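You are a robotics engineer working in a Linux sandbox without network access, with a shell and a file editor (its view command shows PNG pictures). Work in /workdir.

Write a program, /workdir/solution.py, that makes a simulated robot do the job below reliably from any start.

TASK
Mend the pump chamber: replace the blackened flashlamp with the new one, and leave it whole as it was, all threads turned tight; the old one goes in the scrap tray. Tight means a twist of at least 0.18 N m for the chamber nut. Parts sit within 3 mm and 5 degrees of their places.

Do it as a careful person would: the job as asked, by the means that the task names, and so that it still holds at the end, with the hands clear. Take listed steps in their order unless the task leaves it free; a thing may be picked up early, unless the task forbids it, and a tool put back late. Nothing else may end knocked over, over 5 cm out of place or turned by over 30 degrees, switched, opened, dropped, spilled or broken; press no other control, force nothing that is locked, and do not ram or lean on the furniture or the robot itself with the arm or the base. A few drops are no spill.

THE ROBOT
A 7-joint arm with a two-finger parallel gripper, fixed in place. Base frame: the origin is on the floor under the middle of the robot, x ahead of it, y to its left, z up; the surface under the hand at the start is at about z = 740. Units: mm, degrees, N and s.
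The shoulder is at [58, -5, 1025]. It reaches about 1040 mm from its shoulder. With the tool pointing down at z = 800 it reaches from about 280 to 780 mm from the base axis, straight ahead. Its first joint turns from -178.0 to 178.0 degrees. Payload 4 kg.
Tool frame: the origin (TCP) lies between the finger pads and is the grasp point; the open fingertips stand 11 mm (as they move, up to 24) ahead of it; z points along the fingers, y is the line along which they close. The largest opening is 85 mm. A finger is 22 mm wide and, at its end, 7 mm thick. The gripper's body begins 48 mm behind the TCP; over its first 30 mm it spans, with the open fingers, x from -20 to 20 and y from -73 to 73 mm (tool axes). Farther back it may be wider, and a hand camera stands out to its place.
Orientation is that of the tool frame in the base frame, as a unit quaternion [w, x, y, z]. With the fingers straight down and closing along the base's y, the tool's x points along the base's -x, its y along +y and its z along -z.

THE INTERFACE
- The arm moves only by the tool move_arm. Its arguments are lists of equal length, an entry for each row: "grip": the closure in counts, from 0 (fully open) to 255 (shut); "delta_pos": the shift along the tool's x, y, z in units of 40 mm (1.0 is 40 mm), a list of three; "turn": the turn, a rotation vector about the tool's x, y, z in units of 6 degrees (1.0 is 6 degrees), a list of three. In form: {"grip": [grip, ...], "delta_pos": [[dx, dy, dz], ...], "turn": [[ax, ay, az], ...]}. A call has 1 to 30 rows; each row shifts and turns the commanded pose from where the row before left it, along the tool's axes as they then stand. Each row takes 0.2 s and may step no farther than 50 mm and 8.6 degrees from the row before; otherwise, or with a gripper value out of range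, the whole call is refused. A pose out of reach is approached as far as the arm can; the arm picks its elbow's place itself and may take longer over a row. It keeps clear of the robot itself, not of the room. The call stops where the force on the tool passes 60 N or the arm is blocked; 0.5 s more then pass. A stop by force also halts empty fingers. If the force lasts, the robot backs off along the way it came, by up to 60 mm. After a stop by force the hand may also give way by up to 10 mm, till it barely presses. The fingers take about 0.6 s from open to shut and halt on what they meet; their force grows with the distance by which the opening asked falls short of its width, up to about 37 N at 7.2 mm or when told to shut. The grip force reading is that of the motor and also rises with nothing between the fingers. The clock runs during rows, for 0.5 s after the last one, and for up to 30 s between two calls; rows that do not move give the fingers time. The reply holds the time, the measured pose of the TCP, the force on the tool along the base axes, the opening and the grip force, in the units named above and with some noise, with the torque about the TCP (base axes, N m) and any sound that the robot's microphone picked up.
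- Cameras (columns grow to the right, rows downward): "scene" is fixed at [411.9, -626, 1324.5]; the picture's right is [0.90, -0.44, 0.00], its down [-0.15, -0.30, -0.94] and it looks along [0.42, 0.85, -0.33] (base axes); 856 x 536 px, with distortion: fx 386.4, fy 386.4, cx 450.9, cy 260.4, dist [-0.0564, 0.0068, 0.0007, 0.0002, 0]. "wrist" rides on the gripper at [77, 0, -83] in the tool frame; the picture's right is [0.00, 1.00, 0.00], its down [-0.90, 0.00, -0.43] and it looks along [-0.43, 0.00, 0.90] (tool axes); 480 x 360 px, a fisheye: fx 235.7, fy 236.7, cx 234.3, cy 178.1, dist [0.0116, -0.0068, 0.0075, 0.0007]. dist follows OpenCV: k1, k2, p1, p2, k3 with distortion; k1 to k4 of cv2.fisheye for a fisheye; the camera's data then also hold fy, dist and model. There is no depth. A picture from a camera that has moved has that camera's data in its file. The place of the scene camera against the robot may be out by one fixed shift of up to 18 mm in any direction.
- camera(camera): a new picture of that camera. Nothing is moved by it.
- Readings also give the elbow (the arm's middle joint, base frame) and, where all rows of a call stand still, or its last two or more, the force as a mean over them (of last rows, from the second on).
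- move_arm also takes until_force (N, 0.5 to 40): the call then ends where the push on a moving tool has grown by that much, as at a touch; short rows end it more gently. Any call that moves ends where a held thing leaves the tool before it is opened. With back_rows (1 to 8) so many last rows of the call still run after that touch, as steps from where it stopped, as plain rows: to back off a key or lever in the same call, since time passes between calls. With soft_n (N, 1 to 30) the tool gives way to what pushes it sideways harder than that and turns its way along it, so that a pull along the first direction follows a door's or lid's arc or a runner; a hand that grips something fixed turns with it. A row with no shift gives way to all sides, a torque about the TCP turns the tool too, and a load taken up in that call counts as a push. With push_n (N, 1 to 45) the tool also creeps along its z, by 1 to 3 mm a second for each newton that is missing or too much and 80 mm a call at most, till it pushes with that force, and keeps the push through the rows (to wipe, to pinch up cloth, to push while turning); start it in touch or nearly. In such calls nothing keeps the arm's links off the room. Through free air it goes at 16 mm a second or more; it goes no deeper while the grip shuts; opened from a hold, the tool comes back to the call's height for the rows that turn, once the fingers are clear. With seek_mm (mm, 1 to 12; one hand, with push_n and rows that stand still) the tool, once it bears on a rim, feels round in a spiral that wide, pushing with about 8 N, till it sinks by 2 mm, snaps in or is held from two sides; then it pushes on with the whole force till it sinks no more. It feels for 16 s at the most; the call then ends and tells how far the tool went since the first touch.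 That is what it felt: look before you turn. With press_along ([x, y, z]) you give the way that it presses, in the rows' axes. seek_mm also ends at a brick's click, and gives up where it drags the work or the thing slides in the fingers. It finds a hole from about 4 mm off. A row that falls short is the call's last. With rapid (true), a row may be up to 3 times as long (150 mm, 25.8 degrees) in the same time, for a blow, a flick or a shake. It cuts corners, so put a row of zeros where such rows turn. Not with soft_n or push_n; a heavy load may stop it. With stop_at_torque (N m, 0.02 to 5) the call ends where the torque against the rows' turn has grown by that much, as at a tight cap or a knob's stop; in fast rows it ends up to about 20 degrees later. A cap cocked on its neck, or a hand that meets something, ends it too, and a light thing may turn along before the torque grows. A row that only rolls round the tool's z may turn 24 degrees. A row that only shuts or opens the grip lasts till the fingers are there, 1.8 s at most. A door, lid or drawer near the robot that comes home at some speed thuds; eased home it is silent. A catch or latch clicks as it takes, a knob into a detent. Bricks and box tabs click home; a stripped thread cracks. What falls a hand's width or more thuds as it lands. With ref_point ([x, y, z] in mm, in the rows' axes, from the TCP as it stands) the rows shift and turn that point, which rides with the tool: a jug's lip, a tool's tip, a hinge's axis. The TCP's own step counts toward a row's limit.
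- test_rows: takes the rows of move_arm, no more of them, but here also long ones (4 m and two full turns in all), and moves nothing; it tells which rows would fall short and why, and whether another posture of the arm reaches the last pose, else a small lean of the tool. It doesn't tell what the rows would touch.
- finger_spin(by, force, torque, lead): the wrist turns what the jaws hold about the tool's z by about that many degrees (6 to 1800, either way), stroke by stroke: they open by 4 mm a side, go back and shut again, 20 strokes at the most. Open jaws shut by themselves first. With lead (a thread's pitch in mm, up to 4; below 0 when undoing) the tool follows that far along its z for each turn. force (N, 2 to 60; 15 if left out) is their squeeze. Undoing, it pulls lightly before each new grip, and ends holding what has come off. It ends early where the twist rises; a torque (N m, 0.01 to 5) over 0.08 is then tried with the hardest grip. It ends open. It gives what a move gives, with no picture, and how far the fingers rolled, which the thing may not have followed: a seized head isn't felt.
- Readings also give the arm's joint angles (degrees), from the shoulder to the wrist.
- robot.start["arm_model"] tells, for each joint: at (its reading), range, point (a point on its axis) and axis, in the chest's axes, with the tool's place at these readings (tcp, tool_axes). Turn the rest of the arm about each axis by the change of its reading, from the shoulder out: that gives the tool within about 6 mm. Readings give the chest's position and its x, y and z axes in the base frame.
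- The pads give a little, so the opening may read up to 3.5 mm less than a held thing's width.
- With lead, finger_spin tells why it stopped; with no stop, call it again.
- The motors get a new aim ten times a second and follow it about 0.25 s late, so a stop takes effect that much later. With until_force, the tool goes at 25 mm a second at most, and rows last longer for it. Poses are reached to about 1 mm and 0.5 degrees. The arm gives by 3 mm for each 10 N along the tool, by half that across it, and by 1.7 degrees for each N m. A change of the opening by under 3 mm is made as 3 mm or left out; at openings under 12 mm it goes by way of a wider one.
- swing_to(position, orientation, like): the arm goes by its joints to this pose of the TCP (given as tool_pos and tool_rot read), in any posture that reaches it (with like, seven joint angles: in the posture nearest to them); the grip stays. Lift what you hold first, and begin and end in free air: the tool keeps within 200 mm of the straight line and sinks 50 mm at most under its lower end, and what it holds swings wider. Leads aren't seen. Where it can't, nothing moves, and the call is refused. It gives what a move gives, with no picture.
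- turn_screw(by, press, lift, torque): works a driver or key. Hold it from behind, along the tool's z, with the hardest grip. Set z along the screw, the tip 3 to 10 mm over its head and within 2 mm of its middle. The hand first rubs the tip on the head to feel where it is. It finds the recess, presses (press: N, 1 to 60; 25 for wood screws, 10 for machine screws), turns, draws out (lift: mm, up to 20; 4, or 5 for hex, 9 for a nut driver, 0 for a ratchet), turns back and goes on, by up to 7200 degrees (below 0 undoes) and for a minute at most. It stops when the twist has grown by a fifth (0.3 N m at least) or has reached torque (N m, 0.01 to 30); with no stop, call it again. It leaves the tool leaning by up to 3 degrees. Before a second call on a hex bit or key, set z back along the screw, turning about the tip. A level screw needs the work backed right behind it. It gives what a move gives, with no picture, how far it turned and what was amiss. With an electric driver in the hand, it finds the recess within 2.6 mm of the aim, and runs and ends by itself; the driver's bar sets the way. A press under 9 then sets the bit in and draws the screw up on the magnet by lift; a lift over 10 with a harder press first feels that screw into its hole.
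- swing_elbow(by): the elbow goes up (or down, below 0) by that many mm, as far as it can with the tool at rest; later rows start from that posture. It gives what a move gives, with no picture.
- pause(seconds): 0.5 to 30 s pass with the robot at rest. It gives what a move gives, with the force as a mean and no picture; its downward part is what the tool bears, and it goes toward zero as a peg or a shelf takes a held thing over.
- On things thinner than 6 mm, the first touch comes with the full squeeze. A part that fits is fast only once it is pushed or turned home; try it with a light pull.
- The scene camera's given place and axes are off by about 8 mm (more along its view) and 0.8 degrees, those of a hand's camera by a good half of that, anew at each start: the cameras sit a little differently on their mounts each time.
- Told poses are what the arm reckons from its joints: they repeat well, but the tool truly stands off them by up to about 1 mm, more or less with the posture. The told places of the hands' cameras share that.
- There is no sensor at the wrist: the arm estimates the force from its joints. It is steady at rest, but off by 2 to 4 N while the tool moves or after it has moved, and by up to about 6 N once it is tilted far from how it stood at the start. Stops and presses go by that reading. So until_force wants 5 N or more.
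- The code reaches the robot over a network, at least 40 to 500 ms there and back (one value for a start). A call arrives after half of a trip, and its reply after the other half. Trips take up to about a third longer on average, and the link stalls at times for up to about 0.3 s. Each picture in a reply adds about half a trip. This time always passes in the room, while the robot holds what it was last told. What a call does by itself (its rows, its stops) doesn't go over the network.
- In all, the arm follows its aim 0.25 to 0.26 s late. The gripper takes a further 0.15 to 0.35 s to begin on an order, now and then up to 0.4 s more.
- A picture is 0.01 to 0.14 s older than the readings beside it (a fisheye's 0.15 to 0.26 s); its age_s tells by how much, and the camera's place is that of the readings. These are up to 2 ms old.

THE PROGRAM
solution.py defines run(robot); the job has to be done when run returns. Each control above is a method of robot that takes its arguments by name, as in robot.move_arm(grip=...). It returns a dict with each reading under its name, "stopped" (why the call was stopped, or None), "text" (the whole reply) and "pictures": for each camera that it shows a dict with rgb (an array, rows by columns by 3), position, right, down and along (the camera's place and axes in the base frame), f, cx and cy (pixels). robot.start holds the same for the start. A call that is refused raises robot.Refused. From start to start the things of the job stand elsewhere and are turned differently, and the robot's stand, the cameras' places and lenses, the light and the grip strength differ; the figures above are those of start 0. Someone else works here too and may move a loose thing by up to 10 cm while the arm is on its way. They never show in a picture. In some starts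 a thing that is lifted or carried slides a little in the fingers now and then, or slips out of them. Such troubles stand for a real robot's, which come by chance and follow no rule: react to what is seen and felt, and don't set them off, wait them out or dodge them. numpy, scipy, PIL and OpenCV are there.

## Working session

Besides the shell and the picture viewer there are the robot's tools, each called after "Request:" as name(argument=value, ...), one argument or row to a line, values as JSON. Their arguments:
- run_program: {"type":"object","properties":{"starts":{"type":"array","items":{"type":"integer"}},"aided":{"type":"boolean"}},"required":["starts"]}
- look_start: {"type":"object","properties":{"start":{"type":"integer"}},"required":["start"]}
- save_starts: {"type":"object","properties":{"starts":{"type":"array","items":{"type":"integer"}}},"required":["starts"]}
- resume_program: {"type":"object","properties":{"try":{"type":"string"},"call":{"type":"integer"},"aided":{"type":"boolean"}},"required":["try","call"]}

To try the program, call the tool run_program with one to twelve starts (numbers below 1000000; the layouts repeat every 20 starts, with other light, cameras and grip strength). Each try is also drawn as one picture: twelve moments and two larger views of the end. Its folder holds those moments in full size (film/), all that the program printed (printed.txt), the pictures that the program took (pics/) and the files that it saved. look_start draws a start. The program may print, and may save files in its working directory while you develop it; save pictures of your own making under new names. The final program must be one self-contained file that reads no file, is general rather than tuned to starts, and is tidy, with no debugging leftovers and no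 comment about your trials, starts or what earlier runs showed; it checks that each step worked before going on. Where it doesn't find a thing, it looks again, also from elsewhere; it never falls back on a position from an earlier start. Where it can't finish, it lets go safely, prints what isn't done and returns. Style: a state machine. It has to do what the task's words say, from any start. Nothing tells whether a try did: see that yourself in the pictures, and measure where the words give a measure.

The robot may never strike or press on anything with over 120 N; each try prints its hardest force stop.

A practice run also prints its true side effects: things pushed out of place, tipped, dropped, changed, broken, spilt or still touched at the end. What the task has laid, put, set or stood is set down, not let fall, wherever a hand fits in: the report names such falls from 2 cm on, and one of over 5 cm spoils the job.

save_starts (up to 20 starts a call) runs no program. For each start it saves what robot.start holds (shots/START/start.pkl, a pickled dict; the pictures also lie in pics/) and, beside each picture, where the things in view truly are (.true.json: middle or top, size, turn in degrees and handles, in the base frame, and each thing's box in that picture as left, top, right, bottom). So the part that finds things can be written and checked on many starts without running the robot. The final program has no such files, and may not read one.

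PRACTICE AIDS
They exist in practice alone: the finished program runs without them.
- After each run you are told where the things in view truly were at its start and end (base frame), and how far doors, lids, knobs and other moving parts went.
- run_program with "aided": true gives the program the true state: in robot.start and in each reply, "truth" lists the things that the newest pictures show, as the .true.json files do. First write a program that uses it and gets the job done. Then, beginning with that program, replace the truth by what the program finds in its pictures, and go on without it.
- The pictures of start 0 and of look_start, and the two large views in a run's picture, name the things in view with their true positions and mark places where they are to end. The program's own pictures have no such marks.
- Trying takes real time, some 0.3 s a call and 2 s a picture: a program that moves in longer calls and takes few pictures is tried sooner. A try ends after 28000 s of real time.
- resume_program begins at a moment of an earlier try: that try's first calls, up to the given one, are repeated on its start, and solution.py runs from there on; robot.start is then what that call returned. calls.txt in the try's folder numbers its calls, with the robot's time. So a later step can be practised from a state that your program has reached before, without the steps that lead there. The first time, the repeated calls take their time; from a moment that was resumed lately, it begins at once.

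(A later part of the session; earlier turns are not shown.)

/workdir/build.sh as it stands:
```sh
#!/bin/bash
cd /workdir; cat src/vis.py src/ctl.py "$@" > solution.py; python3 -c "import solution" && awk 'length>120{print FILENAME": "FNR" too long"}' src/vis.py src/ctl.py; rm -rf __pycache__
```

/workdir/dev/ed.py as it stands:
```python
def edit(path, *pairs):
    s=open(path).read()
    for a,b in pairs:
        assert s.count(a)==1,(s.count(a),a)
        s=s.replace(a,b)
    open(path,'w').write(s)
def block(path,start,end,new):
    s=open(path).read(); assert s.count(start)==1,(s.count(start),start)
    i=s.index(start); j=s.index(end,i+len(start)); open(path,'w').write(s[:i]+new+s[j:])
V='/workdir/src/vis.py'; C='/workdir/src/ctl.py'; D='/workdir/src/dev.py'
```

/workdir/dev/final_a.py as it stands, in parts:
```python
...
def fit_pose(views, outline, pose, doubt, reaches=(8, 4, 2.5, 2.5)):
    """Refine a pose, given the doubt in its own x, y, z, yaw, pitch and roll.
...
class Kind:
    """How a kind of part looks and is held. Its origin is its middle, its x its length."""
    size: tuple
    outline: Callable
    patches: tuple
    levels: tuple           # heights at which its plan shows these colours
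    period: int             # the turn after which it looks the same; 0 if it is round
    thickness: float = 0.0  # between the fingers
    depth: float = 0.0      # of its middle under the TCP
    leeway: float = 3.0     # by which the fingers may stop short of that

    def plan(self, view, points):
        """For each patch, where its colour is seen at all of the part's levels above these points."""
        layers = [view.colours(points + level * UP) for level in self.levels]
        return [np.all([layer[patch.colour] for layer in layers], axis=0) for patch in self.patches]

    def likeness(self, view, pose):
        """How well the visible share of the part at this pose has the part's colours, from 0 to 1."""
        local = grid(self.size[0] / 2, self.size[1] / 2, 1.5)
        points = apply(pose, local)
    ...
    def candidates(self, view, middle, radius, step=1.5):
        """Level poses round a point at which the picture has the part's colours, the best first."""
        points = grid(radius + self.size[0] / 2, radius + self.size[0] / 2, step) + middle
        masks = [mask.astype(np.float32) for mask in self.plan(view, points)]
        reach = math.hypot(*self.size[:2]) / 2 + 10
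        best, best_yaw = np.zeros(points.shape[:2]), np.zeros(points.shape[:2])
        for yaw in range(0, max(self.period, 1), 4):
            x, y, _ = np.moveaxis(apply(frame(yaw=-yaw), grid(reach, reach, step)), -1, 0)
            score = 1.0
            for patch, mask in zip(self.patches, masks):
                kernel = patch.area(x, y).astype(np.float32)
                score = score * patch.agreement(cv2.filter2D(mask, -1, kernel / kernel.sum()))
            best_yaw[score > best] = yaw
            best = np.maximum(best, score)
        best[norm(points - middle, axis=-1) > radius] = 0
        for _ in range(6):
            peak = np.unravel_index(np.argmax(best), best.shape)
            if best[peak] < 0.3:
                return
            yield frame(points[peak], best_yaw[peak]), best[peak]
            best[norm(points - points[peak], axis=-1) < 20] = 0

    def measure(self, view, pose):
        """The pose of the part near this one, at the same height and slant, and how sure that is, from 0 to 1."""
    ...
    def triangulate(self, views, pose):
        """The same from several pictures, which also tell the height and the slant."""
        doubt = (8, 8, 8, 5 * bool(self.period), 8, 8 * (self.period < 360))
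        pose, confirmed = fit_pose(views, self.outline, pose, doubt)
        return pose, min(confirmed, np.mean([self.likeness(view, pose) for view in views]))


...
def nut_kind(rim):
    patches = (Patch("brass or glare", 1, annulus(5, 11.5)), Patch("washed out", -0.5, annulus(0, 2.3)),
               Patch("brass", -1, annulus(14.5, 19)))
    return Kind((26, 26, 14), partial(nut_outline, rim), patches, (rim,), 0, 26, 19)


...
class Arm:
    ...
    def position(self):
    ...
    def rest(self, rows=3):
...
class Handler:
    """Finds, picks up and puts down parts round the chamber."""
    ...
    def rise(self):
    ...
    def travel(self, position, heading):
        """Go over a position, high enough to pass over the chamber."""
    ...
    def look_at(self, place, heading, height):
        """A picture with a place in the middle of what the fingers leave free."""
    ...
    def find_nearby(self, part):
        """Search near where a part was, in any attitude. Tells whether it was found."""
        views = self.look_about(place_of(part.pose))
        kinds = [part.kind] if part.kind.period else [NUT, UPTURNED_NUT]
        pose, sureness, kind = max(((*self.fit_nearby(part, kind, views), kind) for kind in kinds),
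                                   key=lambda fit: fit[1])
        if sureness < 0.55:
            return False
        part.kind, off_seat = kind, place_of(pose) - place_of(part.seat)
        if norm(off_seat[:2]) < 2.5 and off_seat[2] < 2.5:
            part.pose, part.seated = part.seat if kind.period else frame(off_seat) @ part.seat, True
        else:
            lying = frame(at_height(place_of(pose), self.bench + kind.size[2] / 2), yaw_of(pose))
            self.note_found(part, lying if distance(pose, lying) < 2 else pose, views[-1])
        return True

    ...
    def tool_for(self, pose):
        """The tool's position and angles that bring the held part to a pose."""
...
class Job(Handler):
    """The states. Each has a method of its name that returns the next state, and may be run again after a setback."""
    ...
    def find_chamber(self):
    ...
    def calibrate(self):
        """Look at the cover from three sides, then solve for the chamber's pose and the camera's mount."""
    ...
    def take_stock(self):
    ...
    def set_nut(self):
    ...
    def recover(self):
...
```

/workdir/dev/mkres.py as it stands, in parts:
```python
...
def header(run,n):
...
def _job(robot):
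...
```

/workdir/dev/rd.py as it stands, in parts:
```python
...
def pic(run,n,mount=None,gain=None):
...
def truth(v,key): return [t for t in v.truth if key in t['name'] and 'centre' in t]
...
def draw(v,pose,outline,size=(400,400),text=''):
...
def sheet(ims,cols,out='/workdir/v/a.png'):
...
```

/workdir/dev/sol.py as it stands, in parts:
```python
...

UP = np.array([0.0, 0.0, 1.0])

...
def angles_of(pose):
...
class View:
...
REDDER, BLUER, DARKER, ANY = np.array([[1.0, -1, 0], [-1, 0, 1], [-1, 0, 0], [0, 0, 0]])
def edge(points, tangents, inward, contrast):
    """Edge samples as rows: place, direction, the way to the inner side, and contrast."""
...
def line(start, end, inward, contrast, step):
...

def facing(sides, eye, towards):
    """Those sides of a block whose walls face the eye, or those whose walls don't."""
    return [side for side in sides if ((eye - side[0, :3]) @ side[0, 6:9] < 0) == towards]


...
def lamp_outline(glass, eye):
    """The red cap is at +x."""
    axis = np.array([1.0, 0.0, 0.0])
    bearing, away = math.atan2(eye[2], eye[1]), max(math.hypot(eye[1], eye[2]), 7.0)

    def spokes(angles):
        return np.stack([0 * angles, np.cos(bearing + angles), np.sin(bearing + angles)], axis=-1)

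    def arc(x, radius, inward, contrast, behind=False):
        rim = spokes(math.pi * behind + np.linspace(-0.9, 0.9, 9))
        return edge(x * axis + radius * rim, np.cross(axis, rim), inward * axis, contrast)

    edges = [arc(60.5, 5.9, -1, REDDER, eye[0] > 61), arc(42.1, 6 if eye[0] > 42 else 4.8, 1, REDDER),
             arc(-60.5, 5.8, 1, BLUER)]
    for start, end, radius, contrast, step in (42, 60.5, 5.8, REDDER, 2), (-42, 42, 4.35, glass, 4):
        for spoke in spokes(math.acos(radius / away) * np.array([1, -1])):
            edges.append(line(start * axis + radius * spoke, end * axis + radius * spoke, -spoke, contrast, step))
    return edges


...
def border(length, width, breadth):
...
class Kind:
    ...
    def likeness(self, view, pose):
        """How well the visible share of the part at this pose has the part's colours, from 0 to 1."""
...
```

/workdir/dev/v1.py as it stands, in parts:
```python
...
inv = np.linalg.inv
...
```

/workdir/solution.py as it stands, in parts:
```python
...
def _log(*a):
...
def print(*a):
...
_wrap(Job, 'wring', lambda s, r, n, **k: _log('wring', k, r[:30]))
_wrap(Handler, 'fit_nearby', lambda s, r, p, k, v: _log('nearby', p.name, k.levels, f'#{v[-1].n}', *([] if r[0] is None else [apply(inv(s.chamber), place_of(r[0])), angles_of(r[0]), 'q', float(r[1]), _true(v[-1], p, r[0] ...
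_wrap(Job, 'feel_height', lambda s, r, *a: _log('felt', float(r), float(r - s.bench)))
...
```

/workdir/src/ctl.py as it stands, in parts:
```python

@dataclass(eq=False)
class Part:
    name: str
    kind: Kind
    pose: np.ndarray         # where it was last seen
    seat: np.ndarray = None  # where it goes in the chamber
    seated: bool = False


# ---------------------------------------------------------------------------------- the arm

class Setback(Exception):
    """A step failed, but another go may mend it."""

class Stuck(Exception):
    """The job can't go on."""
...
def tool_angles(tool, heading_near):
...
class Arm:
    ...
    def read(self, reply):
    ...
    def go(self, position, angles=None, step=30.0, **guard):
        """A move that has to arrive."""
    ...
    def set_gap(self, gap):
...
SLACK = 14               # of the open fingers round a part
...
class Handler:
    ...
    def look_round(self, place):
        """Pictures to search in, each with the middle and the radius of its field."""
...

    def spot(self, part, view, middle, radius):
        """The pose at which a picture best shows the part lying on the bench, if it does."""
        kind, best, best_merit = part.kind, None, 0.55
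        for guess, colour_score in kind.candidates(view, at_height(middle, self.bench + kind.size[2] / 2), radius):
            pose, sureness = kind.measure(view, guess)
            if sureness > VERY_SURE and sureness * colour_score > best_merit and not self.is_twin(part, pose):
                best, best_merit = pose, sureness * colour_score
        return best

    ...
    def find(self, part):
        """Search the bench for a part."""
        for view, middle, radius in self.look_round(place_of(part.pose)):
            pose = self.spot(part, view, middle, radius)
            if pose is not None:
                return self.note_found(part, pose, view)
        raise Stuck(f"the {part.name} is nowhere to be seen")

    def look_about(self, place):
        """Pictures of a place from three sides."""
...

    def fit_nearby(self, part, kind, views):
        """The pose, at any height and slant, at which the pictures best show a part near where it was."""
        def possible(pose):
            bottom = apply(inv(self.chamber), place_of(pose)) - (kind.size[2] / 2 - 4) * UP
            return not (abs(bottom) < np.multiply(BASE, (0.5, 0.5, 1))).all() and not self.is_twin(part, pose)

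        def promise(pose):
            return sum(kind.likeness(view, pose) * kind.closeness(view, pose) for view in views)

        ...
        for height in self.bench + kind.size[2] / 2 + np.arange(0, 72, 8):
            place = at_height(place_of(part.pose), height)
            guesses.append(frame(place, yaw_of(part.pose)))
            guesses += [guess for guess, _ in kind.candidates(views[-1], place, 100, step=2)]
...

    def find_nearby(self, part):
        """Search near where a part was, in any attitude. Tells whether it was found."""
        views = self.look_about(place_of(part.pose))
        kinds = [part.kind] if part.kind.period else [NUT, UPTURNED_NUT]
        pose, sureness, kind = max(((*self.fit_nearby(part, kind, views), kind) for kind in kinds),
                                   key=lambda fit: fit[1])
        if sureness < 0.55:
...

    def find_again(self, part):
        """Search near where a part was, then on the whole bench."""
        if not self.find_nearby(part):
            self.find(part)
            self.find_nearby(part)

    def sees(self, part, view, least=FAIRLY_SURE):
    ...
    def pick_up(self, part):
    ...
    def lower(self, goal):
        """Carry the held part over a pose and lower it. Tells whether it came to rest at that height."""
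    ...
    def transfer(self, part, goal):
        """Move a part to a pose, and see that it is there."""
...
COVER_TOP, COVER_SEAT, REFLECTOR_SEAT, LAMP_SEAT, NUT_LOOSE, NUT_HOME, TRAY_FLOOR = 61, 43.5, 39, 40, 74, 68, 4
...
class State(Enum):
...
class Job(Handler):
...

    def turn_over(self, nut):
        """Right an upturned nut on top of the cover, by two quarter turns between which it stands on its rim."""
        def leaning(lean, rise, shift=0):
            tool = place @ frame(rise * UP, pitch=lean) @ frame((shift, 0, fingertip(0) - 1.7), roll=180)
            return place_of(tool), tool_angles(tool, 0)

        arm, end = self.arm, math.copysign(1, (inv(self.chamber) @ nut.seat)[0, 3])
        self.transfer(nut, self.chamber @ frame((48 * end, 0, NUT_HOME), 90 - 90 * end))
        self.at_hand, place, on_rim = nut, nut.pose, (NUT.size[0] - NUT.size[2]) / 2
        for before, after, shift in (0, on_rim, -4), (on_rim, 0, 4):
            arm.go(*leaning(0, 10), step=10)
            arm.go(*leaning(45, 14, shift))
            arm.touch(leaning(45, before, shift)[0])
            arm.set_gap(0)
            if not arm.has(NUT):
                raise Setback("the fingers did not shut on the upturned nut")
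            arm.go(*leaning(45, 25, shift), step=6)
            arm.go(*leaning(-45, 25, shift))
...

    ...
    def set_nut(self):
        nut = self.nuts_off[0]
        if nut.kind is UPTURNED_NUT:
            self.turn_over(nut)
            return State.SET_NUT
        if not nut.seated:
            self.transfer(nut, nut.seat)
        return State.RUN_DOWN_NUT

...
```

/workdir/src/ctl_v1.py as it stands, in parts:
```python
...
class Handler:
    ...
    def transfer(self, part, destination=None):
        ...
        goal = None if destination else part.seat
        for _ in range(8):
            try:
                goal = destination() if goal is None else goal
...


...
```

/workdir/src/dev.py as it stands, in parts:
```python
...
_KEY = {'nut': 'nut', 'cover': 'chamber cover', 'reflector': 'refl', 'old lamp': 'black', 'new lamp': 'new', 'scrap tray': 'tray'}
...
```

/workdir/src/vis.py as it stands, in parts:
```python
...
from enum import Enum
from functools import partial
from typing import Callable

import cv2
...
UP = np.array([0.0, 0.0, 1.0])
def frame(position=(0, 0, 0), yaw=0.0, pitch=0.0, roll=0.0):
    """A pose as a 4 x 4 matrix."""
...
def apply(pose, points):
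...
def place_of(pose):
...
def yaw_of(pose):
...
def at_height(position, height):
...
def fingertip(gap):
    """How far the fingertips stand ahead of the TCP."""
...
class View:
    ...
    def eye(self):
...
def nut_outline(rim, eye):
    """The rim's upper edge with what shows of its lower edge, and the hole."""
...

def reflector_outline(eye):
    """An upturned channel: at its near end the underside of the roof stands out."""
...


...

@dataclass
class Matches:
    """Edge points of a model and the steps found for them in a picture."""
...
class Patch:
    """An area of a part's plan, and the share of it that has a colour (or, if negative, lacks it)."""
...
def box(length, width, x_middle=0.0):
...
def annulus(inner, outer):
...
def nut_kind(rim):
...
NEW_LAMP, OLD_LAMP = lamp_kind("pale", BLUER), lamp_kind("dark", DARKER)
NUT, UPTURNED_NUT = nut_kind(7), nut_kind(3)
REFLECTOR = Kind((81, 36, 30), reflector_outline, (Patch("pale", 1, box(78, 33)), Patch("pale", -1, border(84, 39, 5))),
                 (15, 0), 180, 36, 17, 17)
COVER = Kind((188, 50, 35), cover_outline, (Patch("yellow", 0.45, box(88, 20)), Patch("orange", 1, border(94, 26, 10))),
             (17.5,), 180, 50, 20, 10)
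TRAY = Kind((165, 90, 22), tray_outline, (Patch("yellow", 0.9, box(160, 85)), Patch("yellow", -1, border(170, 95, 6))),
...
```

```bash
cd /workdir/dev && cp ../src/ctl.py ../src/ctl_v4.py && cp ../src/vis.py ../src/vis_v4.py && python3 - <<'E'
from ed import *
edit(V,('''def reflector_outline(eye):''','''def standing_nut_outline(eye):
    """The same rim with its axis along x, whichever side the collar is on."""
    tipped = frame(pitch=math.copysign(90, eye[0]))
    rim = nut_outline(4.85, apply(inv(tipped), eye))[0]
    return np.array_split(apply(tipped, rim.reshape(-1, 4, 3)).reshape(rim.shape), 3)


def reflector_outline(eye):'''),
('''NUT, UPTURNED_NUT = nut_kind(7), nut_kind(3)
''','''NUT, UPTURNED_NUT = nut_kind(7), nut_kind(3)
STANDING_NUT = Kind((10, 26, 26), standing_nut_outline,
                    (Patch("brass or glare", 0.9, box(8, 22)), Patch("brass", -1, annulus(19, 24))), (0,), 180, 26, 19)
NUT_ATTITUDES = NUT, UPTURNED_NUT, STANDING_NUT
'''),
('''@dataclass
class Kind:''','''@dataclass(eq=False)
class Kind:'''))
edit(C,('''    seated: bool = False
''','''    seated: bool = False

    @property
    def attitudes(self):
        """The kinds that it may look like after a fall."""
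        return NUT_ATTITUDES if self.kind in NUT_ATTITUDES else [self.kind]
'''),
('def spot(self, part, view, middle, radius):','def spot(self, part, kind, view, middle, radius):'),
('kind, best, best_merit = part.kind, None, 0.55','best, best_merit = None, 0.55'),
('pose = self.spot(part, view, middle, radius)','pose = self.spot(part, part.kind, view, middle, radius)'),
('def fit_nearby(self, part, kind, views):','def fit_nearby(self, part, kind, views, near):'),
('best show a part near where it was."""','best show a part near a pose."""'),
('''            place = at_height(place_of(part.pose), height)
            guesses.append(frame(place, yaw_of(part.pose)))''','''            place = at_height(place_of(near), height)
            guesses.append(frame(place, yaw_of(near)))'''),
('''    def find_nearby(self, part):
        """Search near where a part was, in any attitude. Tells whether it was found."""
        views = self.look_about(place_of(part.pose))
        kinds = [part.kind] if part.kind.period else [NUT, UPTURNED_NUT]
        pose, sureness, kind = max(((*self.fit_nearby(part, kind, views), kind) for kind in kinds),
''','''    def find_nearby(self, part, near):
        """Search for a part near a pose, in any attitude. Tells whether it was found."""
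        views = self.look_about(place_of(near))
        pose, sureness, kind = max(((*self.fit_nearby(part, kind, views, near), kind) for kind in part.attitudes),
'''),
('''        if not self.find_nearby(part):
            self.find(part)
            self.find_nearby(part)
''','''        sightings = (self.spot(part, kind, *field) for field in self.look_round(place_of(part.pose))
                     for kind in part.attitudes)
        if not any(self.find_nearby(part, pose) for pose in chain([part.pose], sightings) if pose is not None):
            raise Stuck(f"the {part.name} can't be found again")
'''),
('''        if nut.kind is UPTURNED_NUT:
            self.turn_over(nut)
            return State.SET_NUT
        if not nut.seated:
            self.transfer(nut, nut.seat)
''','''        if not nut.seated or nut.kind is not NUT:
            self.pick_up(nut)
            if nut.kind is not NUT:
                self.turn_over(nut)
                return State.SET_NUT
            self.transfer(nut, nut.seat)
'''))
edit(V,('from functools import partial\n','from functools import partial\nfrom itertools import chain\n'))
block(C,'    def turn_over(self, nut):','            arm.go(*leaning(0, 10), step=10)','''    def turn_over(self, nut):
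        """Tip the held nut on top of the cover: from its face onto its rim, and from its rim onto the other face."""
        def leaning(lean, rise, shift=0):
            tool = place @ frame(rise * UP, pitch=lean) @ frame((shift, 0, fingertip(0) - 1.7), roll=180)
            return place_of(tool), tool_angles(tool, 0)

        arm, end = self.arm, math.copysign(1, (inv(self.chamber) @ nut.seat)[0, 3])
        place, on_rim = self.chamber @ frame((48 * end, 0, NUT_HOME), 90 - 90 * end), (NUT.size[0] - NUT.size[2]) / 2
        standing = nut.kind is STANDING_NUT
        quarter_turns = [] if standing else [(0, on_rim, -4)]
        self.hold = frame(place_of(self.hold), roll=180)
        if not self.lower(place @ frame(standing * on_rim * UP)):
            raise Setback("the nut can't be set on the cover")
        nut.pose, self.held = place, None
        arm.set_gap(NUT.thickness + SLACK)
        for before, after, shift in quarter_turns + [(on_rim, 0, 4)]:
''')
edit(D,("lambda s, r, p, k, v: _log('nearby'","lambda s, r, p, k, v, n: _log('nearby'"))
E
cd ..; ./build.sh; cp solution.py dev/sol.py; cd dev; cat > t20.py <<'E'
from rd import *
import sol, time
class H(sol.Handler):
    def __init__(s,v): s.chamber=v.p['chamber']; s.parts=[]
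cases=[]
for f in sorted(glob.glob('../runs/03[024]_*/log.txt')):
    for n in re.findall(r'nearby nut \(7,\) #(\d+)',open(f).read()): cases.append((f.split('/')[2],int(n)))
cases=[c for c in cases if not c[0].startswith('034') or c[0].endswith('t14')]
for r,n in cases:
    V=[pic(r,k) for k in (n-2,n-1,n)]; h=H(V[0]); near=frame(apply(V[2].tool,(77-.18*223-10,0,0))); T={tuple(t['centre']):t for v in V for t in truth(v,'nut')}.values()
    if not T: continue
    T=sorted(T,key=lambda t:norm((t['centre']-place_of(near))[:2])); t=T[0]
    p=sol.Part('nut',sol.NUT,near,h.chamber@frame((81*np.sign((inv(h.chamber)@near)[0,3]),0,74))); out=[]
    for k in sol.NUT_ATTITUDES:
        t0=time.time(); P,q=h.fit_nearby(p,k,V,near); out.append(f"{q:.2f}/{min(norm(u['centre']-place_of(P)) for u in T):.0f}")
    print(r,n,'tilt',t['tilt'],'dist',int(norm((t['centre']-place_of(near))[:2])),out,round(time.time()-t0))
    if t['tilt']==90: sheet([draw(v,P,k.outline,(300,300)) for v in V],3)
E
python3 t20.py
```

```text
030_start1 24 tilt 180 dist 168 ['0.45/175', '0.37/173', '0.45/215'] 1
030_start1 98 tilt 180 dist 11 ['0.86/4', '0.95/1', '0.44/25'] 1
030_start1 120 tilt 180 dist 0 ['0.73/4', '0.75/1', '0.47/20'] 1
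030_start12 24 tilt 0 dist 2 ['0.98/1', '0.60/4', '0.34/7'] 1
030_start12 45 tilt 0 dist 2 ['0.95/1', '0.80/4', '0.38/5'] 1
030_start19 139 tilt 0 dist 6 ['0.95/1', '0.77/4', '0.45/92'] 1
030_start28 117 tilt 0 dist 0 ['0.95/0', '0.63/4', '0.41/8'] 1
030_start28 125 tilt 180 dist 37 ['0.78/4', '0.95/1', '0.59/122'] 1
030_start28 140 tilt 180 dist 0 ['0.73/4', '0.77/1', '0.43/15'] 1
030_start30 23 tilt 0 dist 3 ['0.94/1', '0.74/3', '0.54/81'] 1
030_start30 129 tilt 0 dist 0 ['0.91/1', '0.59/3', '0.43/42'] 1
030_start31 24 tilt 0 dist 0 ['0.99/0', '0.59/4', '0.49/75'] 1
030_start35 129 tilt 0 dist 1 ['0.88/2', '0.61/4', '0.48/38'] 1
030_start4 23 tilt 0 dist 2 ['0.95/1', '0.79/4', '0.46/9'] 1
030_start7 35 tilt 0 dist 119 ['0.49/165', '0.40/81', '0.68/68'] 1
032_start45 28 tilt 0 dist 0 ['0.94/1', '0.60/3', '0.48/41'] 1
034_start14 26 tilt 180 dist 1 ['0.65/4', '0.91/1', '0.49/10'] 1
034_start14 36 tilt 0 dist 0 ['0.98/1', '0.69/4', '0.41/25'] 1
034_start14 53 tilt 180 dist 33 ['0.70/4', '0.91/1', '0.30/57'] 1
034_start14 63 tilt 90 dist 2 ['0.46/21', '0.46/13', '0.55/4'] 1
```

View /workdir/v/a.png

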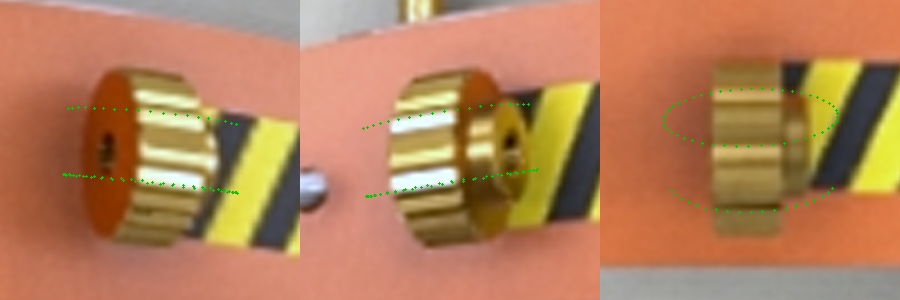

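```bash
cd /workdir; python3 - <<'E'
import sys; sys.path.insert(0,'/workdir/dev')
from mkres import header
open('/workdir/src/exp6.py','w').write(header('034_start0',20)+'''
def _run(robot):
    robot.start.setdefault('arm_model', _AM); s=Job(robot); a=s.arm; a.go(a.position+60*UP); s.find_chamber(); s.calibrate(); s.take_stock()
    n=s.nuts[1]; o=s.nuts[0]; n.seated=o.seated=False; o.pose=frame((529,-130,s.bench+7)); n.kind=STANDING_NUT
    def true():
        v=s.look_at(place_of(n.pose),0,140); t=min([t for t in v.truth if 'nut' in t['name']],key=lambda t:norm(t['centre']-place_of(n.pose))); _log('TRUE',v.n,t); return t
    n.pose=frame((519,133,s.bench+13),-57); true()
    for off in (0,0,0),(50,-40,0),(-60,30,0),(30,70,0): V=s.look_about(place_of(n.pose)+off); _log('ABOUT',V[-1].n)
    for f in s.look_round(place_of(n.pose)+(-80,-70,0)): _log('ROUND',f[0].n)
''')
E
./build.sh src/dev.py src/exp6.py
```

```text
(no output)
```

Request:
resume_program(
  try="037_start2018",
  call=119,
  aided=true,
)

```text
start 2018: the program ran to its end; ended at 712 s after 77 calls; force stops 0; side effects: none; picture: runs/043_start2018/film.png
truly, at the start (base frame, mm): new flashlamp middle [571.0, 36.0, 746.0], turned 134.0 degrees; chamber cover middle [440.0, -20.0, 783.0], turned -90.0 degrees; chamber nut middle [440.0, 61.0, 808.0], turned -90.0 degrees; chamber nut middle [440.0, -101.0, 808.0], turned -90.0 degrees; scrap tray top [561.0, 256.0, 744.0], turned -67.0 degrees; pump chamber leaflet middle [744.0, -135.0, 873.0], turned -90.0 degrees; scrap tray middle [561.0, 256.0, 751.0], turned -67.0 degrees
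truly, at the end (base frame, mm): new flashlamp middle [571.0, 36.0, 746.0], turned 134.0 degrees; chamber cover middle [440.0, -20.0, 783.0], turned -90.0 degrees; chamber nut middle [519.0, 133.0, 753.0], turned -57.0 degrees; chamber nut middle [529.0, -130.0, 747.0], turned 42.0 degrees; scrap tray top [561.0, 256.0, 744.0], turned -67.0 degrees; scrap tray middle [561.0, 256.0, 751.0], turned -67.0 degrees; pump chamber leaflet middle [744.0, -135.0, 873.0], turned -90.0 degrees; purple lens cap middle [537.0, 392.0, 746.0], turned -90.0 degrees; green lens cap middle [601.0, 392.0, 746.0], turned -90.0 degrees; microscope leaflet middle [751.0, 310.0, 873.0], turned 90.0 degrees
```

```bash
cd /workdir; d=$(ls -d runs/*_start2018 | tail -1); echo $d; grep -E "TRUE|ABOUT|ROUND" $d/log.txt | cut -c1-220 | tr '\n' ';'
```

```text
runs/043_start2018
  669.0 TRUE 15 {'name': 'chamber nut', 'centre': [519.0, 133.0, 753.0], 'size': [26.0, 26.0, 14.0], 'yaw': -57.0, 'tilt': 90, 'foot_top_z': [735.0, 771.0]};  674.4 ABOUT 18;  679.3 ABOUT 21;  685.3 ABOUT 24;  690.8 ABOUT 27;  693.1 ROUND 28;  695.1 ROUND 29;  697.4 ROUND 30;  701.0 ROUND 31;  705.0 ROUND 32;  711.3 ROUND 33;
```

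```bash
cd /workdir/dev && python3 - <<'E'
from ed import *
block(V,'def standing_nut_outline(eye):','def reflector_outline','''def standing_nut_outline(eye):
    """The same rim with its axis along x, whichever side the collar is on."""
    tipped = frame(pitch=math.copysign(90, eye[0]))
    rim = nut_outline(4.85, apply(inv(tipped), eye))[0]
    rim = apply(tipped, rim.reshape(-1, 4, 3)).reshape(rim.shape)
    rim = rim[rim[:, 6:9] @ eye < 0] if abs(eye[0]) < 0.15 * norm(eye) else rim
    return [rim[rim[:, 0] > 0], rim[rim[:, 0] < 0], *flanks(-5, 5, 12.7, ANY, 1.2, eye)]


''')
edit(V,('''def facing(sides, eye, towards):''','''def spokes_to(eye, angles):
    """Directions square to the x axis, at these angles from that of the eye."""
    angles = angles + math.atan2(eye[2], eye[1])
    return np.stack([0 * angles, np.cos(angles), np.sin(angles)], axis=-1)


def flanks(start, end, radius, contrast, step, eye):
    """The two sides of a cylinder round the x axis."""
    angle = math.acos(radius / max(norm(eye[1:]), radius + 1))
    return [line(start * AHEAD + radius * spoke, end * AHEAD + radius * spoke, -spoke, contrast, step)
            for spoke in spokes_to(eye, np.array([angle, -angle]))]


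def facing(sides, eye, towards):'''),
('UP = np.array([0.0, 0.0, 1.0])','AHEAD, UP = np.array([1.0, 0.0, 0.0]), np.array([0.0, 0.0, 1.0])'),
('''(Patch("brass or glare", 0.9, box(8, 22)), Patch("brass", -1, annulus(19, 24))), (0,), 180, 26, 19)''',
'''(Patch("brass or glare", 1, box(8, 19)), Patch("brass", -1, border(16, 28, 5))),
                    (7, -7), 180, 26, 19)'''))
block(V,'''    axis = np.array([1.0, 0.0, 0.0])
    bearing''','@dataclass\nclass Matches','''    def arc(x, radius, inward, contrast, behind=False):
        rim = spokes_to(eye, math.pi * behind + np.linspace(-0.9, 0.9, 9))
        return edge(x * AHEAD + radius * rim, np.cross(AHEAD, rim), inward * AHEAD, contrast)

    ends = [arc(60.5, 5.9, -1, REDDER, eye[0] > 61), arc(42.1, 6 if eye[0] > 42 else 4.8, 1, REDDER),
            arc(-60.5, 5.8, 1, BLUER)]
    return ends + flanks(42, 60.5, 5.8, REDDER, 2, eye) + flanks(-42, 42, 4.35, glass, 4, eye)


''')
edit('t20.py',("for r,n in cases:","cases+=[('043_start2018',n) for n in (18,21,24,27)]; ims=[]\nfor r,n in cases:"),
("-10,0,0)));","-10,0,0)),90);"),
("    if t['tilt']==90: sheet([draw(v,P,k.outline,(300,300)) for v in V],3)","    if t['tilt']==90 or q>.52: ims.append(draw(V[2],P,k.outline,(200,200),f'{r[-6:]} {n} {q:.2f}')); print('   ',angles_of(P),P[2,3],[round(k.likeness(v,P),2) for v in V])\nsheet(ims,5)"),
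("for k in sol.NUT_ATTITUDES:","for k in sol.NUT_ATTITUDES[0 if t['tilt']==90 else 2:]:"))
E
cd ..; ./build.sh; cp solution.py dev/sol.py; cd dev; python3 t20.py | sed 's/np.float64//g'
```

```text
030_start1 24 tilt 180 dist 168 ['0.27/209'] 1
030_start1 98 tilt 180 dist 11 ['0.57/9'] 1
    [92.03 -5.05 -1.99] 750.4005796528663 [(0.77), (0.85), (0.72)]
030_start1 120 tilt 180 dist 0 ['0.65/1'] 1
    [91.78 -7.32 -3.93] 808.7754324691579 [(0.82), (0.77), (0.66)]
030_start12 24 tilt 0 dist 2 ['0.65/6'] 1
    [-90.89 -12.17   4.17] 819.8648435570574 [(0.92), (1.0), (1.0)]
030_start12 45 tilt 0 dist 2 ['0.58/7'] 1
    [ 91.02 -14.26  -1.11] 754.3214980588763 [(1.0), (0.91), (0.97)]
030_start19 139 tilt 0 dist 6 ['0.67/4'] 1
    [ 89.41 -33.96  -6.84] 751.0432489458816 [(1.0), (0.82), (1.0)]
030_start28 117 tilt 0 dist 0 ['0.64/6'] 1
    [ 89.23   9.72 -12.99] 813.9248591008914 [(0.88), (0.83), (0.71)]
030_start28 125 tilt 180 dist 37 ['0.57/113'] 1
    [ 9.15 -1.15 -3.27] 746.2841806899579 [(0.95), (0.75), (0.88)]
030_start28 140 tilt 180 dist 0 ['0.60/2'] 1
    [89.45 -4.42 -5.53] 809.4396163531133 [(0.88), (0.78), (0.69)]
030_start30 23 tilt 0 dist 3 ['0.51/18'] 1
030_start30 129 tilt 0 dist 0 ['0.63/6'] 1
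    [-88.9    1.84   3.15] 814.1130915040287 [(0.83), (0.78), (0.77)]
030_start31 24 tilt 0 dist 0 ['0.65/5'] 1
    [-91.7  -12.34   2.83] 819.4403917912753 [(0.95), (0.94), (0.97)]
030_start35 129 tilt 0 dist 1 ['0.66/6'] 1
    [-87.37  -6.74   7.86] 814.3344459918591 [(0.78), (0.88), (0.69)]
030_start4 23 tilt 0 dist 2 ['0.71/6'] 1
    [88.97 23.69  0.13] 752.4342168867688 [(0.98), (0.97), (0.94)]
030_start7 35 tilt 0 dist 119 ['0.49/199'] 1
032_start45 28 tilt 0 dist 0 ['0.65/6'] 1
    [ 92.1  -13.11  -6.7 ] 819.6730830716582 [(0.88), (0.89), (1.0)]
034_start14 26 tilt 180 dist 1 ['0.69/4'] 1
    [94.12  6.21 -1.58] 811.5421315233924 [(0.86), (0.88), (0.65)]
034_start14 36 tilt 0 dist 0 ['0.62/7'] 1
    [91.87  6.39  1.7 ] 814.5307602507668 [(0.95), (0.95), (0.71)]
034_start14 53 tilt 180 dist 33 ['0.23/60'] 1
034_start14 63 tilt 90 dist 2 ['0.46/21', '0.46/13', '0.71/1'] 1
    [89.95  0.05  0.08] 813.995122233603 [(0.28), (0.85), (1.0)]
043_start2018 18 tilt 90 dist 0 ['0.42/6', '0.44/58', '0.80/2'] 1
    [32.19  0.94 -0.5 ] 753.7512933555486 [(1.0), (0.94), (0.89)]
043_start2018 21 tilt 90 dist 44 ['0.46/8', '0.46/7', '0.93/2'] 1
    [31.7  -0.32 20.57] 752.2562835457436 [(0.78), (1.0), (1.0)]
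043_start2018 24 tilt 90 dist 66 ['0.36/77', '0.55/117', '0.67/3'] 1
    [32.62 -0.74  0.01] 750.9702388771802 [(1.0), 0, (1.0)]
043_start2018 27 tilt 90 dist 73 ['0.39/9', '0.45/4', '0.85/3'] 1
    [31.79 -1.48 -0.43] 753.4481187978128 [(1.0), (0.98), (1.0)]
```

View /workdir/v/a.png

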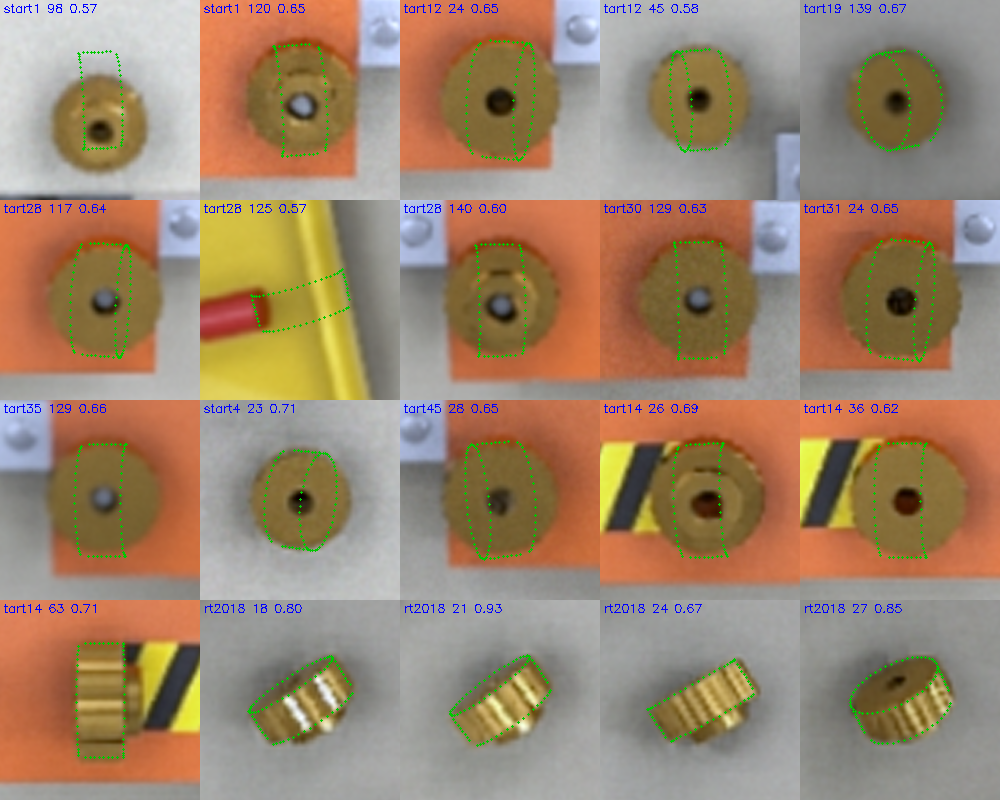

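```bash
cd /workdir/dev && python3 - <<'E'
from ed import *
edit(V,('''    leeway: float = 3.0     # by which the fingers may stop short of that
''','''    leeway: float = 3.0     # by which the fingers may stop short of that
    clutter: float = 0.55   # the sureness that other things may reach when they are taken for it
'''),
('8 * (self.period < 360))','8 * (self.size[1] != self.size[2]))'),
('patches, (rim,), 0, 26, 19)','patches, (rim,), 0, 26, 19, clutter=0.62)'),
('(7, -7), 180, 26, 19)','(7, -7), 180, 26, 19, clutter=0.65)'))
edit(C,('''                                   key=lambda fit: fit[1])
        if sureness < 0.55:''','''                                   key=lambda fit: fit[1] - fit[2].clutter)
        if sureness < kind.clutter:'''))
from mkres import header
open('/workdir/src/exp6.py','w').write(header('043_start2018',20)+'''
def _run(robot):
    s=_job(robot); a=s.arm; a.go(a.position+60*UP); s.take_stock()
    o,n=s.nuts; n.seated=o.seated=False; o.pose=frame((529,-130,s.bench+7)); n.pose=frame((390,60,s.bench+90)); s.nuts_off=[n]; s.at_hand=n
    s.step=State.SET_NUT; st=s.recover()
    while st is State.SET_NUT:
        try: st=s.set_nut()
        except Setback as e: print('SETBACK '+str(e)); s.recover()
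''')
E
cd ..; ./build.sh src/dev.py src/exp6.py
```

```text
(no output)
```

Request:
resume_program(
  try="037_start2018",
  call=119,
  aided=true,
)

```text
start 2018: the program ran to its end; ended at 762 s after 96 calls; force stops 0; side effects: none; picture: runs/044_start2018/film.png
truly, at the start (base frame, mm): new flashlamp middle [571.0, 36.0, 746.0], turned 134.0 degrees; chamber cover middle [440.0, -20.0, 783.0], turned -90.0 degrees; chamber nut middle [440.0, 61.0, 808.0], turned -90.0 degrees; chamber nut middle [440.0, -101.0, 808.0], turned -90.0 degrees; scrap tray top [561.0, 256.0, 744.0], turned -67.0 degrees; pump chamber leaflet middle [744.0, -135.0, 873.0], turned -90.0 degrees; scrap tray middle [561.0, 256.0, 751.0], turned -67.0 degrees
truly, at the end (base frame, mm): new flashlamp middle [571.0, 36.0, 746.0], turned 134.0 degrees; chamber cover middle [440.0, -20.0, 783.0], turned -90.0 degrees; chamber nut middle [440.0, 61.0, 814.0], turned 174.0 degrees; chamber nut middle [529.0, -130.0, 747.0], turned 42.0 degrees; scrap tray top [561.0, 256.0, 744.0], turned -67.0 degrees; scrap tray middle [561.0, 256.0, 751.0], turned -67.0 degrees; blue lens cap middle [409.0, 392.0, 746.0], turned -90.0 degrees; red lens cap middle [473.0, 392.0, 746.0], turned -90.0 degrees; pump chamber leaflet middle [744.0, -135.0, 873.0], turned -90.0 degrees; purple lens cap middle [537.0, 392.0, 746.0], turned -90.0 degrees; green lens cap middle [601.0, 392.0, 746.0], turned -90.0 degrees; microscope leaflet middle [751.0, 310.0, 873.0], turned 90.0 degrees
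```

```bash
cd /workdir; d=$(ls -d runs/*_start2018 | tail -1); grep -v "END\|touch" $d/log.txt | cut -c1-150
```

```text
  614.3 found new lamp #3 [-56.32, 130.96, 6.0] 134.33 true-est [0.2, -0.8, 0.2] yaw 134.0 tilt 0
  621.9 found scrap tray #5 [-272.39, 119.23, 11.0] -66.8 true-est [2.0, 3.1, 0.2] yaw -67.0 tilt 0
  621.9 STATE -> REMOVE_NUT
  632.2 nearby nut (7,) #8 [-31.34, 2.79, 55.56] [0.0, -27.5, 2.21] q 0.25 true-est [76.4, 121.2, -42.4] yaw -57.0 tilt 90
  632.2 nearby nut (3,) #8 [-31.65, 0.93, 58.51] [-0.0, -26.07, -5.56] q 0.28 true-est [78.3, 120.9, -45.3] yaw -57.0 tilt 90
  632.2 nearby nut (7, -7) #8 [-109.71, 1.06, 6.09] [88.74, -3.13, 0.0] q 0.29 true-est [78.2, 42.8, 7.1] yaw -57.0 tilt 90
  659.2 nearby nut (7,) #16 [-155.33, 82.7, 10.22] [0.0, -46.81, 8.71] q 0.42 true-est [-3.5, -2.8, 3.0] yaw -57.0 tilt 90
  659.2 nearby nut (3,) #16 [-195.71, 117.27, 12.99] [-0.0, -30.44, 33.41] q 0.46 true-est [-38.1, -43.2, 0.2] yaw -57.0 tilt 90
  659.2 nearby nut (7, -7) #16 [-153.95, 80.28, 13.47] [32.72, 0.06, 0.0] q 0.88 true-est [-1.1, -1.4, -0.3] yaw -57.0 tilt 90
  659.2 found nut #16 [-153.95, 80.28, 13.0] 32.72 true-est [-1.1, -1.4, 0.2] yaw -57.0 tilt 90
  659.2 STATE -> SET_NUT
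  665.5 sees approach nut loose #17 True q 0.68 shift [0.04, 0.57] true-est [-1.1, -2.0, 0.2] yaw -57.0 tilt 90
  673.3 sees approach nut loose #18 True q 0.66 shift [0.35, -0.56] true-est [-1.5, -1.4, 0.2] yaw -57.0 tilt 90
  675.2 sees pick_up nut loose #19 True q 0.82 shift [0.11, 0.67] true-est [-1.6, -2.1, 0.2] yaw -58.0 tilt 90
  680.2 hold nut #20 [0.45, 17.7] pitch 0.0 z 100.0 None true-est [-2.1, -1.9, 0.2] yaw -58.0 tilt 90
  683.1 hold nut #21 [0.45, 17.7] pitch 0.0 z 99.9 None true-est [0.1, -2.8, -0.7] yaw 0.0 tilt 90
  691.3 hold nut #22 [0.45, 17.7] pitch 0.0 z 74.2 None true-est [-0.1, -2.7, -0.0] yaw 0.0 tilt 90
  691.3 lower nut True dz 0.2
  727.3 nearby nut (7,) #25 [-48.68, -0.05, 67.96] [-0.0, 1.69, 0.2] q 0.98 true-est [0.2, -0.2, 0.2] yaw -36.0 tilt 0
  727.3 nearby nut (3,) #25 [-48.69, 0.09, 71.75] [90.0, -0.42, 2.12] q 0.62 true-est [0.1, -0.2, -3.6] yaw -36.0 tilt 0
  727.3 nearby nut (7, -7) #25 [-48.13, 0.28, 72.51] [92.98, 10.47, -0.0] q 0.58 true-est [-0.1, 0.4, -4.3] yaw -36.0 tilt 0
  727.3 found nut #25 [-48.68, -0.05, 67.96] 60.01 true-est [0.2, -0.2, 0.2] yaw -36.0 tilt 0
  727.3 STATE -> SET_NUT
  734.4 sees approach nut loose #26 True q 0.95 shift [0.4, 0.09] true-est [-0.1, -0.2, 0.3] yaw -36.0 tilt 0
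  738.5 sees approach nut loose #27 True q 0.98 shift [0.02, 0.0] true-est [-0.2, -0.2, 0.3] yaw -36.0 tilt 0
  740.2 sees pick_up nut loose #28 True q 0.94 shift [-0.43, 0.32] true-est [0.3, -0.6, 0.2] yaw -36.0 tilt 0
  744.0 hold nut #29 [0.61, 19.15] pitch 0.0 z 94.95 None true-est [-0.0, -0.1, 0.3] yaw -36.0 tilt 0
  749.6 hold nut #30 [0.61, 19.15] pitch 0.0 z 94.65 None true-est [-0.1, 0.3, 0.5] yaw 174.0 tilt 1
  756.4 hold nut #31 [0.61, 19.15] pitch 0.0 z 74.05 None true-est [-0.0, -0.2, 0.1] yaw 174.0 tilt 0
  756.4 hold nut #32 [0.61, 19.15] pitch 0.0 z 74.05 None true-est [-0.0, -0.2, 0.1] yaw 174.0 tilt 0
  756.4 lower nut True dz 0.05
  761.5 sees transfer nut seated #33 True q 1.0 shift [-0.01, -0.31] true-est [0.2, -0.2, 0.2] yaw 174.0 tilt 0
  761.5 STATE -> RUN_DOWN_NUT
```

```bash
cd /workdir/dev; cat > t21.py <<'E'
from rd import *
from dataclasses import replace
K=STANDING_NUT
for name,k in (('now',K),('b',replace(K,patches=(Patch("brass or glare", .85, box(8, 19)), Patch("brass", -.9, border(16, 28, 5)))))):
  out=[]
  for r,ns in ('043_start2018',range(28,34)),('044_start2018',range(9,14)):
    for n in ns:
        v=pic(r,n); b=v.p['chamber'][2,3]; T=F=(0,0)
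        for g,c in k.candidates(v,np.array([450,60,b+13]),300):
            p,q=k.measure(v,g)
            if norm(place_of(p)[:2]-(519,133))<6: T=(round(float(c),2),round(float(q),2))
            elif q*c>F[0]*F[1]: F=(round(float(c),2),round(float(q),2))
        out.append(f'{T}/{F}')
  print(name,*out)
for n in 17,18,19:
    v=pic('044_start2018',n); P=frame((520.3,134.2,752.8),32.7); p,c=fit_pose([v],K.outline,P,(5,5,0,5,0,0)); print(round(c,2),round(K.likeness(v,p),2))
E
python3 t21.py
```

```text
now (0, 0)/(1.0, 0.28) (0, 0)/(1.0, 0.25) (0.99, 0.92)/(0.96, 0.78) (0, 0)/(1.0, 0.64) (0.99, 0.99)/(0.85, 0.75) (0, 0)/(1.0, 0.3) (0, 0)/(0, 0) (0, 0)/(1.0, 0.25) (0, 0)/(1.0, 0.64) (0, 0)/(1.0, 0.25) (0.96, 0.97)/(0.89, 0.69)
b (0, 0)/(1.0, 0.28) (0, 0)/(1.0, 0.25) (0, 0)/(1.0, 0.78) (0, 0)/(1.0, 0.9) (1.0, 0.99)/(1.0, 0.66) (0, 0)/(1.0, 0.3) (0, 0)/(0, 0) (0, 0)/(1.0, 0.25) (0, 0)/(1.0, 0.61) (0, 0)/(1.0, 0.25) (1.0, 0.97)/(1.0, 0.71)
0.68 1.0
0.66 0.86
0.99 0.83
```

```bash
cd /workdir/dev; python3 - <<'E'
from ed import *
edit(V,('''        for _ in range(6):
            peak''','''        for _ in range(16):
            peak'''))
E
python3 t21.py | head -2
```

```text
now (0, 0)/(1.0, 0.28) (0, 0)/(1.0, 0.52) (0.99, 0.92)/(0.96, 0.78) (1.0, 0.96)/(0.94, 0.89) (0.99, 0.99)/(0.85, 0.75) (0, 0)/(1.0, 0.33) (0, 0)/(0, 0) (0, 0)/(1.0, 0.35) (0.99, 0.98)/(0.99, 0.75) (0, 0)/(1.0, 0.37) (0.96, 0.97)/(0.89, 0.69)
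b (0, 0)/(1.0, 0.28) (0, 0)/(1.0, 0.68) (0, 0)/(0.95, 0.84) (1.0, 0.96)/(1.0, 0.9) (1.0, 0.99)/(1.0, 0.66) (0, 0)/(1.0, 0.31) (0, 0)/(0, 0) (0, 0)/(1.0, 0.39) (0, 0)/(0.88, 0.92) (0, 0)/(1.0, 0.37) (1.0, 0.97)/(1.0, 0.71)
```

```bash
cd /workdir/dev; python3 - <<'E'
from rd import *
K=STANDING_NUT; ims=[]
for n in 28,29,33,31:
    v=pic('043_start2018',n); b=v.p['chamber'][2,3]
    if n==31: C=[(g,c) for g,c in K.candidates(v,np.array([450,60,b+13]),300) if .85<K.measure(v,g)[1]<.95]
    else: C=list(K.candidates(v,np.array([520,134,b+13]),12))
    for g,c in C[:1]:
        p,q=K.measure(v,g); print(n,round(c,2),round(q,2),place_of(g),round(yaw_of(g)),place_of(p),round(yaw_of(p))); ims.append(draw(v,p,K.outline,(200,200),str(n)))
    if not C: ims.append(draw(v,frame((520,134,753),33),K.outline,(200,200),'none'))
sheet(ims,4)
E
```

```text
28 0.97 0.97 [518.5 135.5 752.8] 32 [520.08 134.7  752.8 ] 33
29 0.98 0.82 [520.  134.  752.8] 52 [520.29 134.49 752.8 ] 31
33 0.95 0.74 [520.  132.5 752.8] 52 [519.85 135.16 752.8 ] 33
31 0.94 0.89 [ 528.  -124.5  752.8] 88 [ 530.27 -125.62  752.8 ] 132
```

View /workdir/v/a.png

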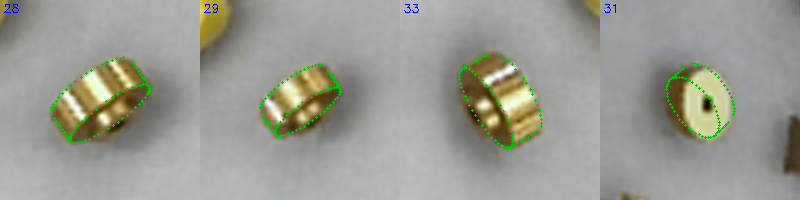

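```bash
cd /workdir/dev; python3 - <<'E'
from ed import *
edit(V,('''        for _ in range(16):
            peak''','''        for _ in range(8):
            peak'''))
block(V,'STANDING_NUT = Kind(','NUT_ATTITUDES =','''STANDING_NUT = Kind((10, 26, 26), standing_nut_outline,
                    (Patch("brass or glare", 1, box(8, 19)), Patch("brass", 0.5, box(8, 19)),
                     Patch("brass", -1, border(16, 28, 5))), (7, -7), 180, 26, 19, clutter=0.65)
''')
E
python3 t21.py | sed 2d; cd ..
cat > src/drop.py <<'E'


# ---- practice only: let parts fall on purpose to exercise the recovery
_RNG = np.random.default_rng(int(_time.time() * 1e6) % 2**32); _DROPS = [0]
_lower = Handler.lower
def _lower2(s, goal):
    a, part = s.arm, s.held
    if _RNG.random() < P_DROP.get(part.name, 0.3) and _DROPS[0] < 3:
        _DROPS[0] += 1; mode = _RNG.choice(['lift', 'mid'], p=[0.4, 0.6]); pos, ang = s.tool_for(goal)
        if mode == 'lift': h = _RNG.uniform(40, 60); a.go(at_height(a.position, min(a.position[2] + h, s.clear_height)), step=10)
        else: h = _RNG.uniform(0, 1); s.rise(); s.travel(a.position + h * at_height(pos - a.position, 0), a.heading + h * (ang[0] - a.heading))
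        a.set_gap(part.kind.thickness + 4); a.go(a.position + 15 * UP); a.set_gap(0); a.rest(5)
        T = a.robot.camera(camera='scene').get('truth') + a.robot.camera(camera='wrist').get('truth')
        T = [t for t in T if _KEY[part.name] in t['name'] and 'centre' in t]
        t = min(T, key=lambda t: norm((t['centre'] - a.position)[:2])) if T else None
        print('DROP', part.name, mode, round(h, 1), t and (np.round(apply(inv(s.chamber), t['centre'])).astype(int).tolist(), t['yaw'], t['tilt']))
        raise Setback('drop')
    return _lower(s, goal)
Handler.lower = _lower2
P_DROP = {'nut': 0.35, 'cover': 0.1, 'reflector': 0.2, 'old lamp': 0.2, 'new lamp': 0.25}
E
./build.sh src/dev.py src/drop.py
```

```text
now (0.97, 0.97)/(0.97, 0.5) (0.98, 0.84)/(0.93, 0.81) (0.99, 0.92)/(0.77, 0.87) (1.0, 0.96)/(0.94, 0.89) (0.99, 0.99)/(0.85, 0.75) (0.98, 0.74)/(0.93, 0.84) (0, 0)/(0.92, 0.59) (1.0, 0.81)/(0.93, 0.78) (0.99, 0.98)/(0.78, 0.87) (1.0, 0.99)/(0.94, 0.88) (0.96, 0.97)/(0.89, 0.69)
0.68 1.0
0.66 0.86
0.99 0.83
```

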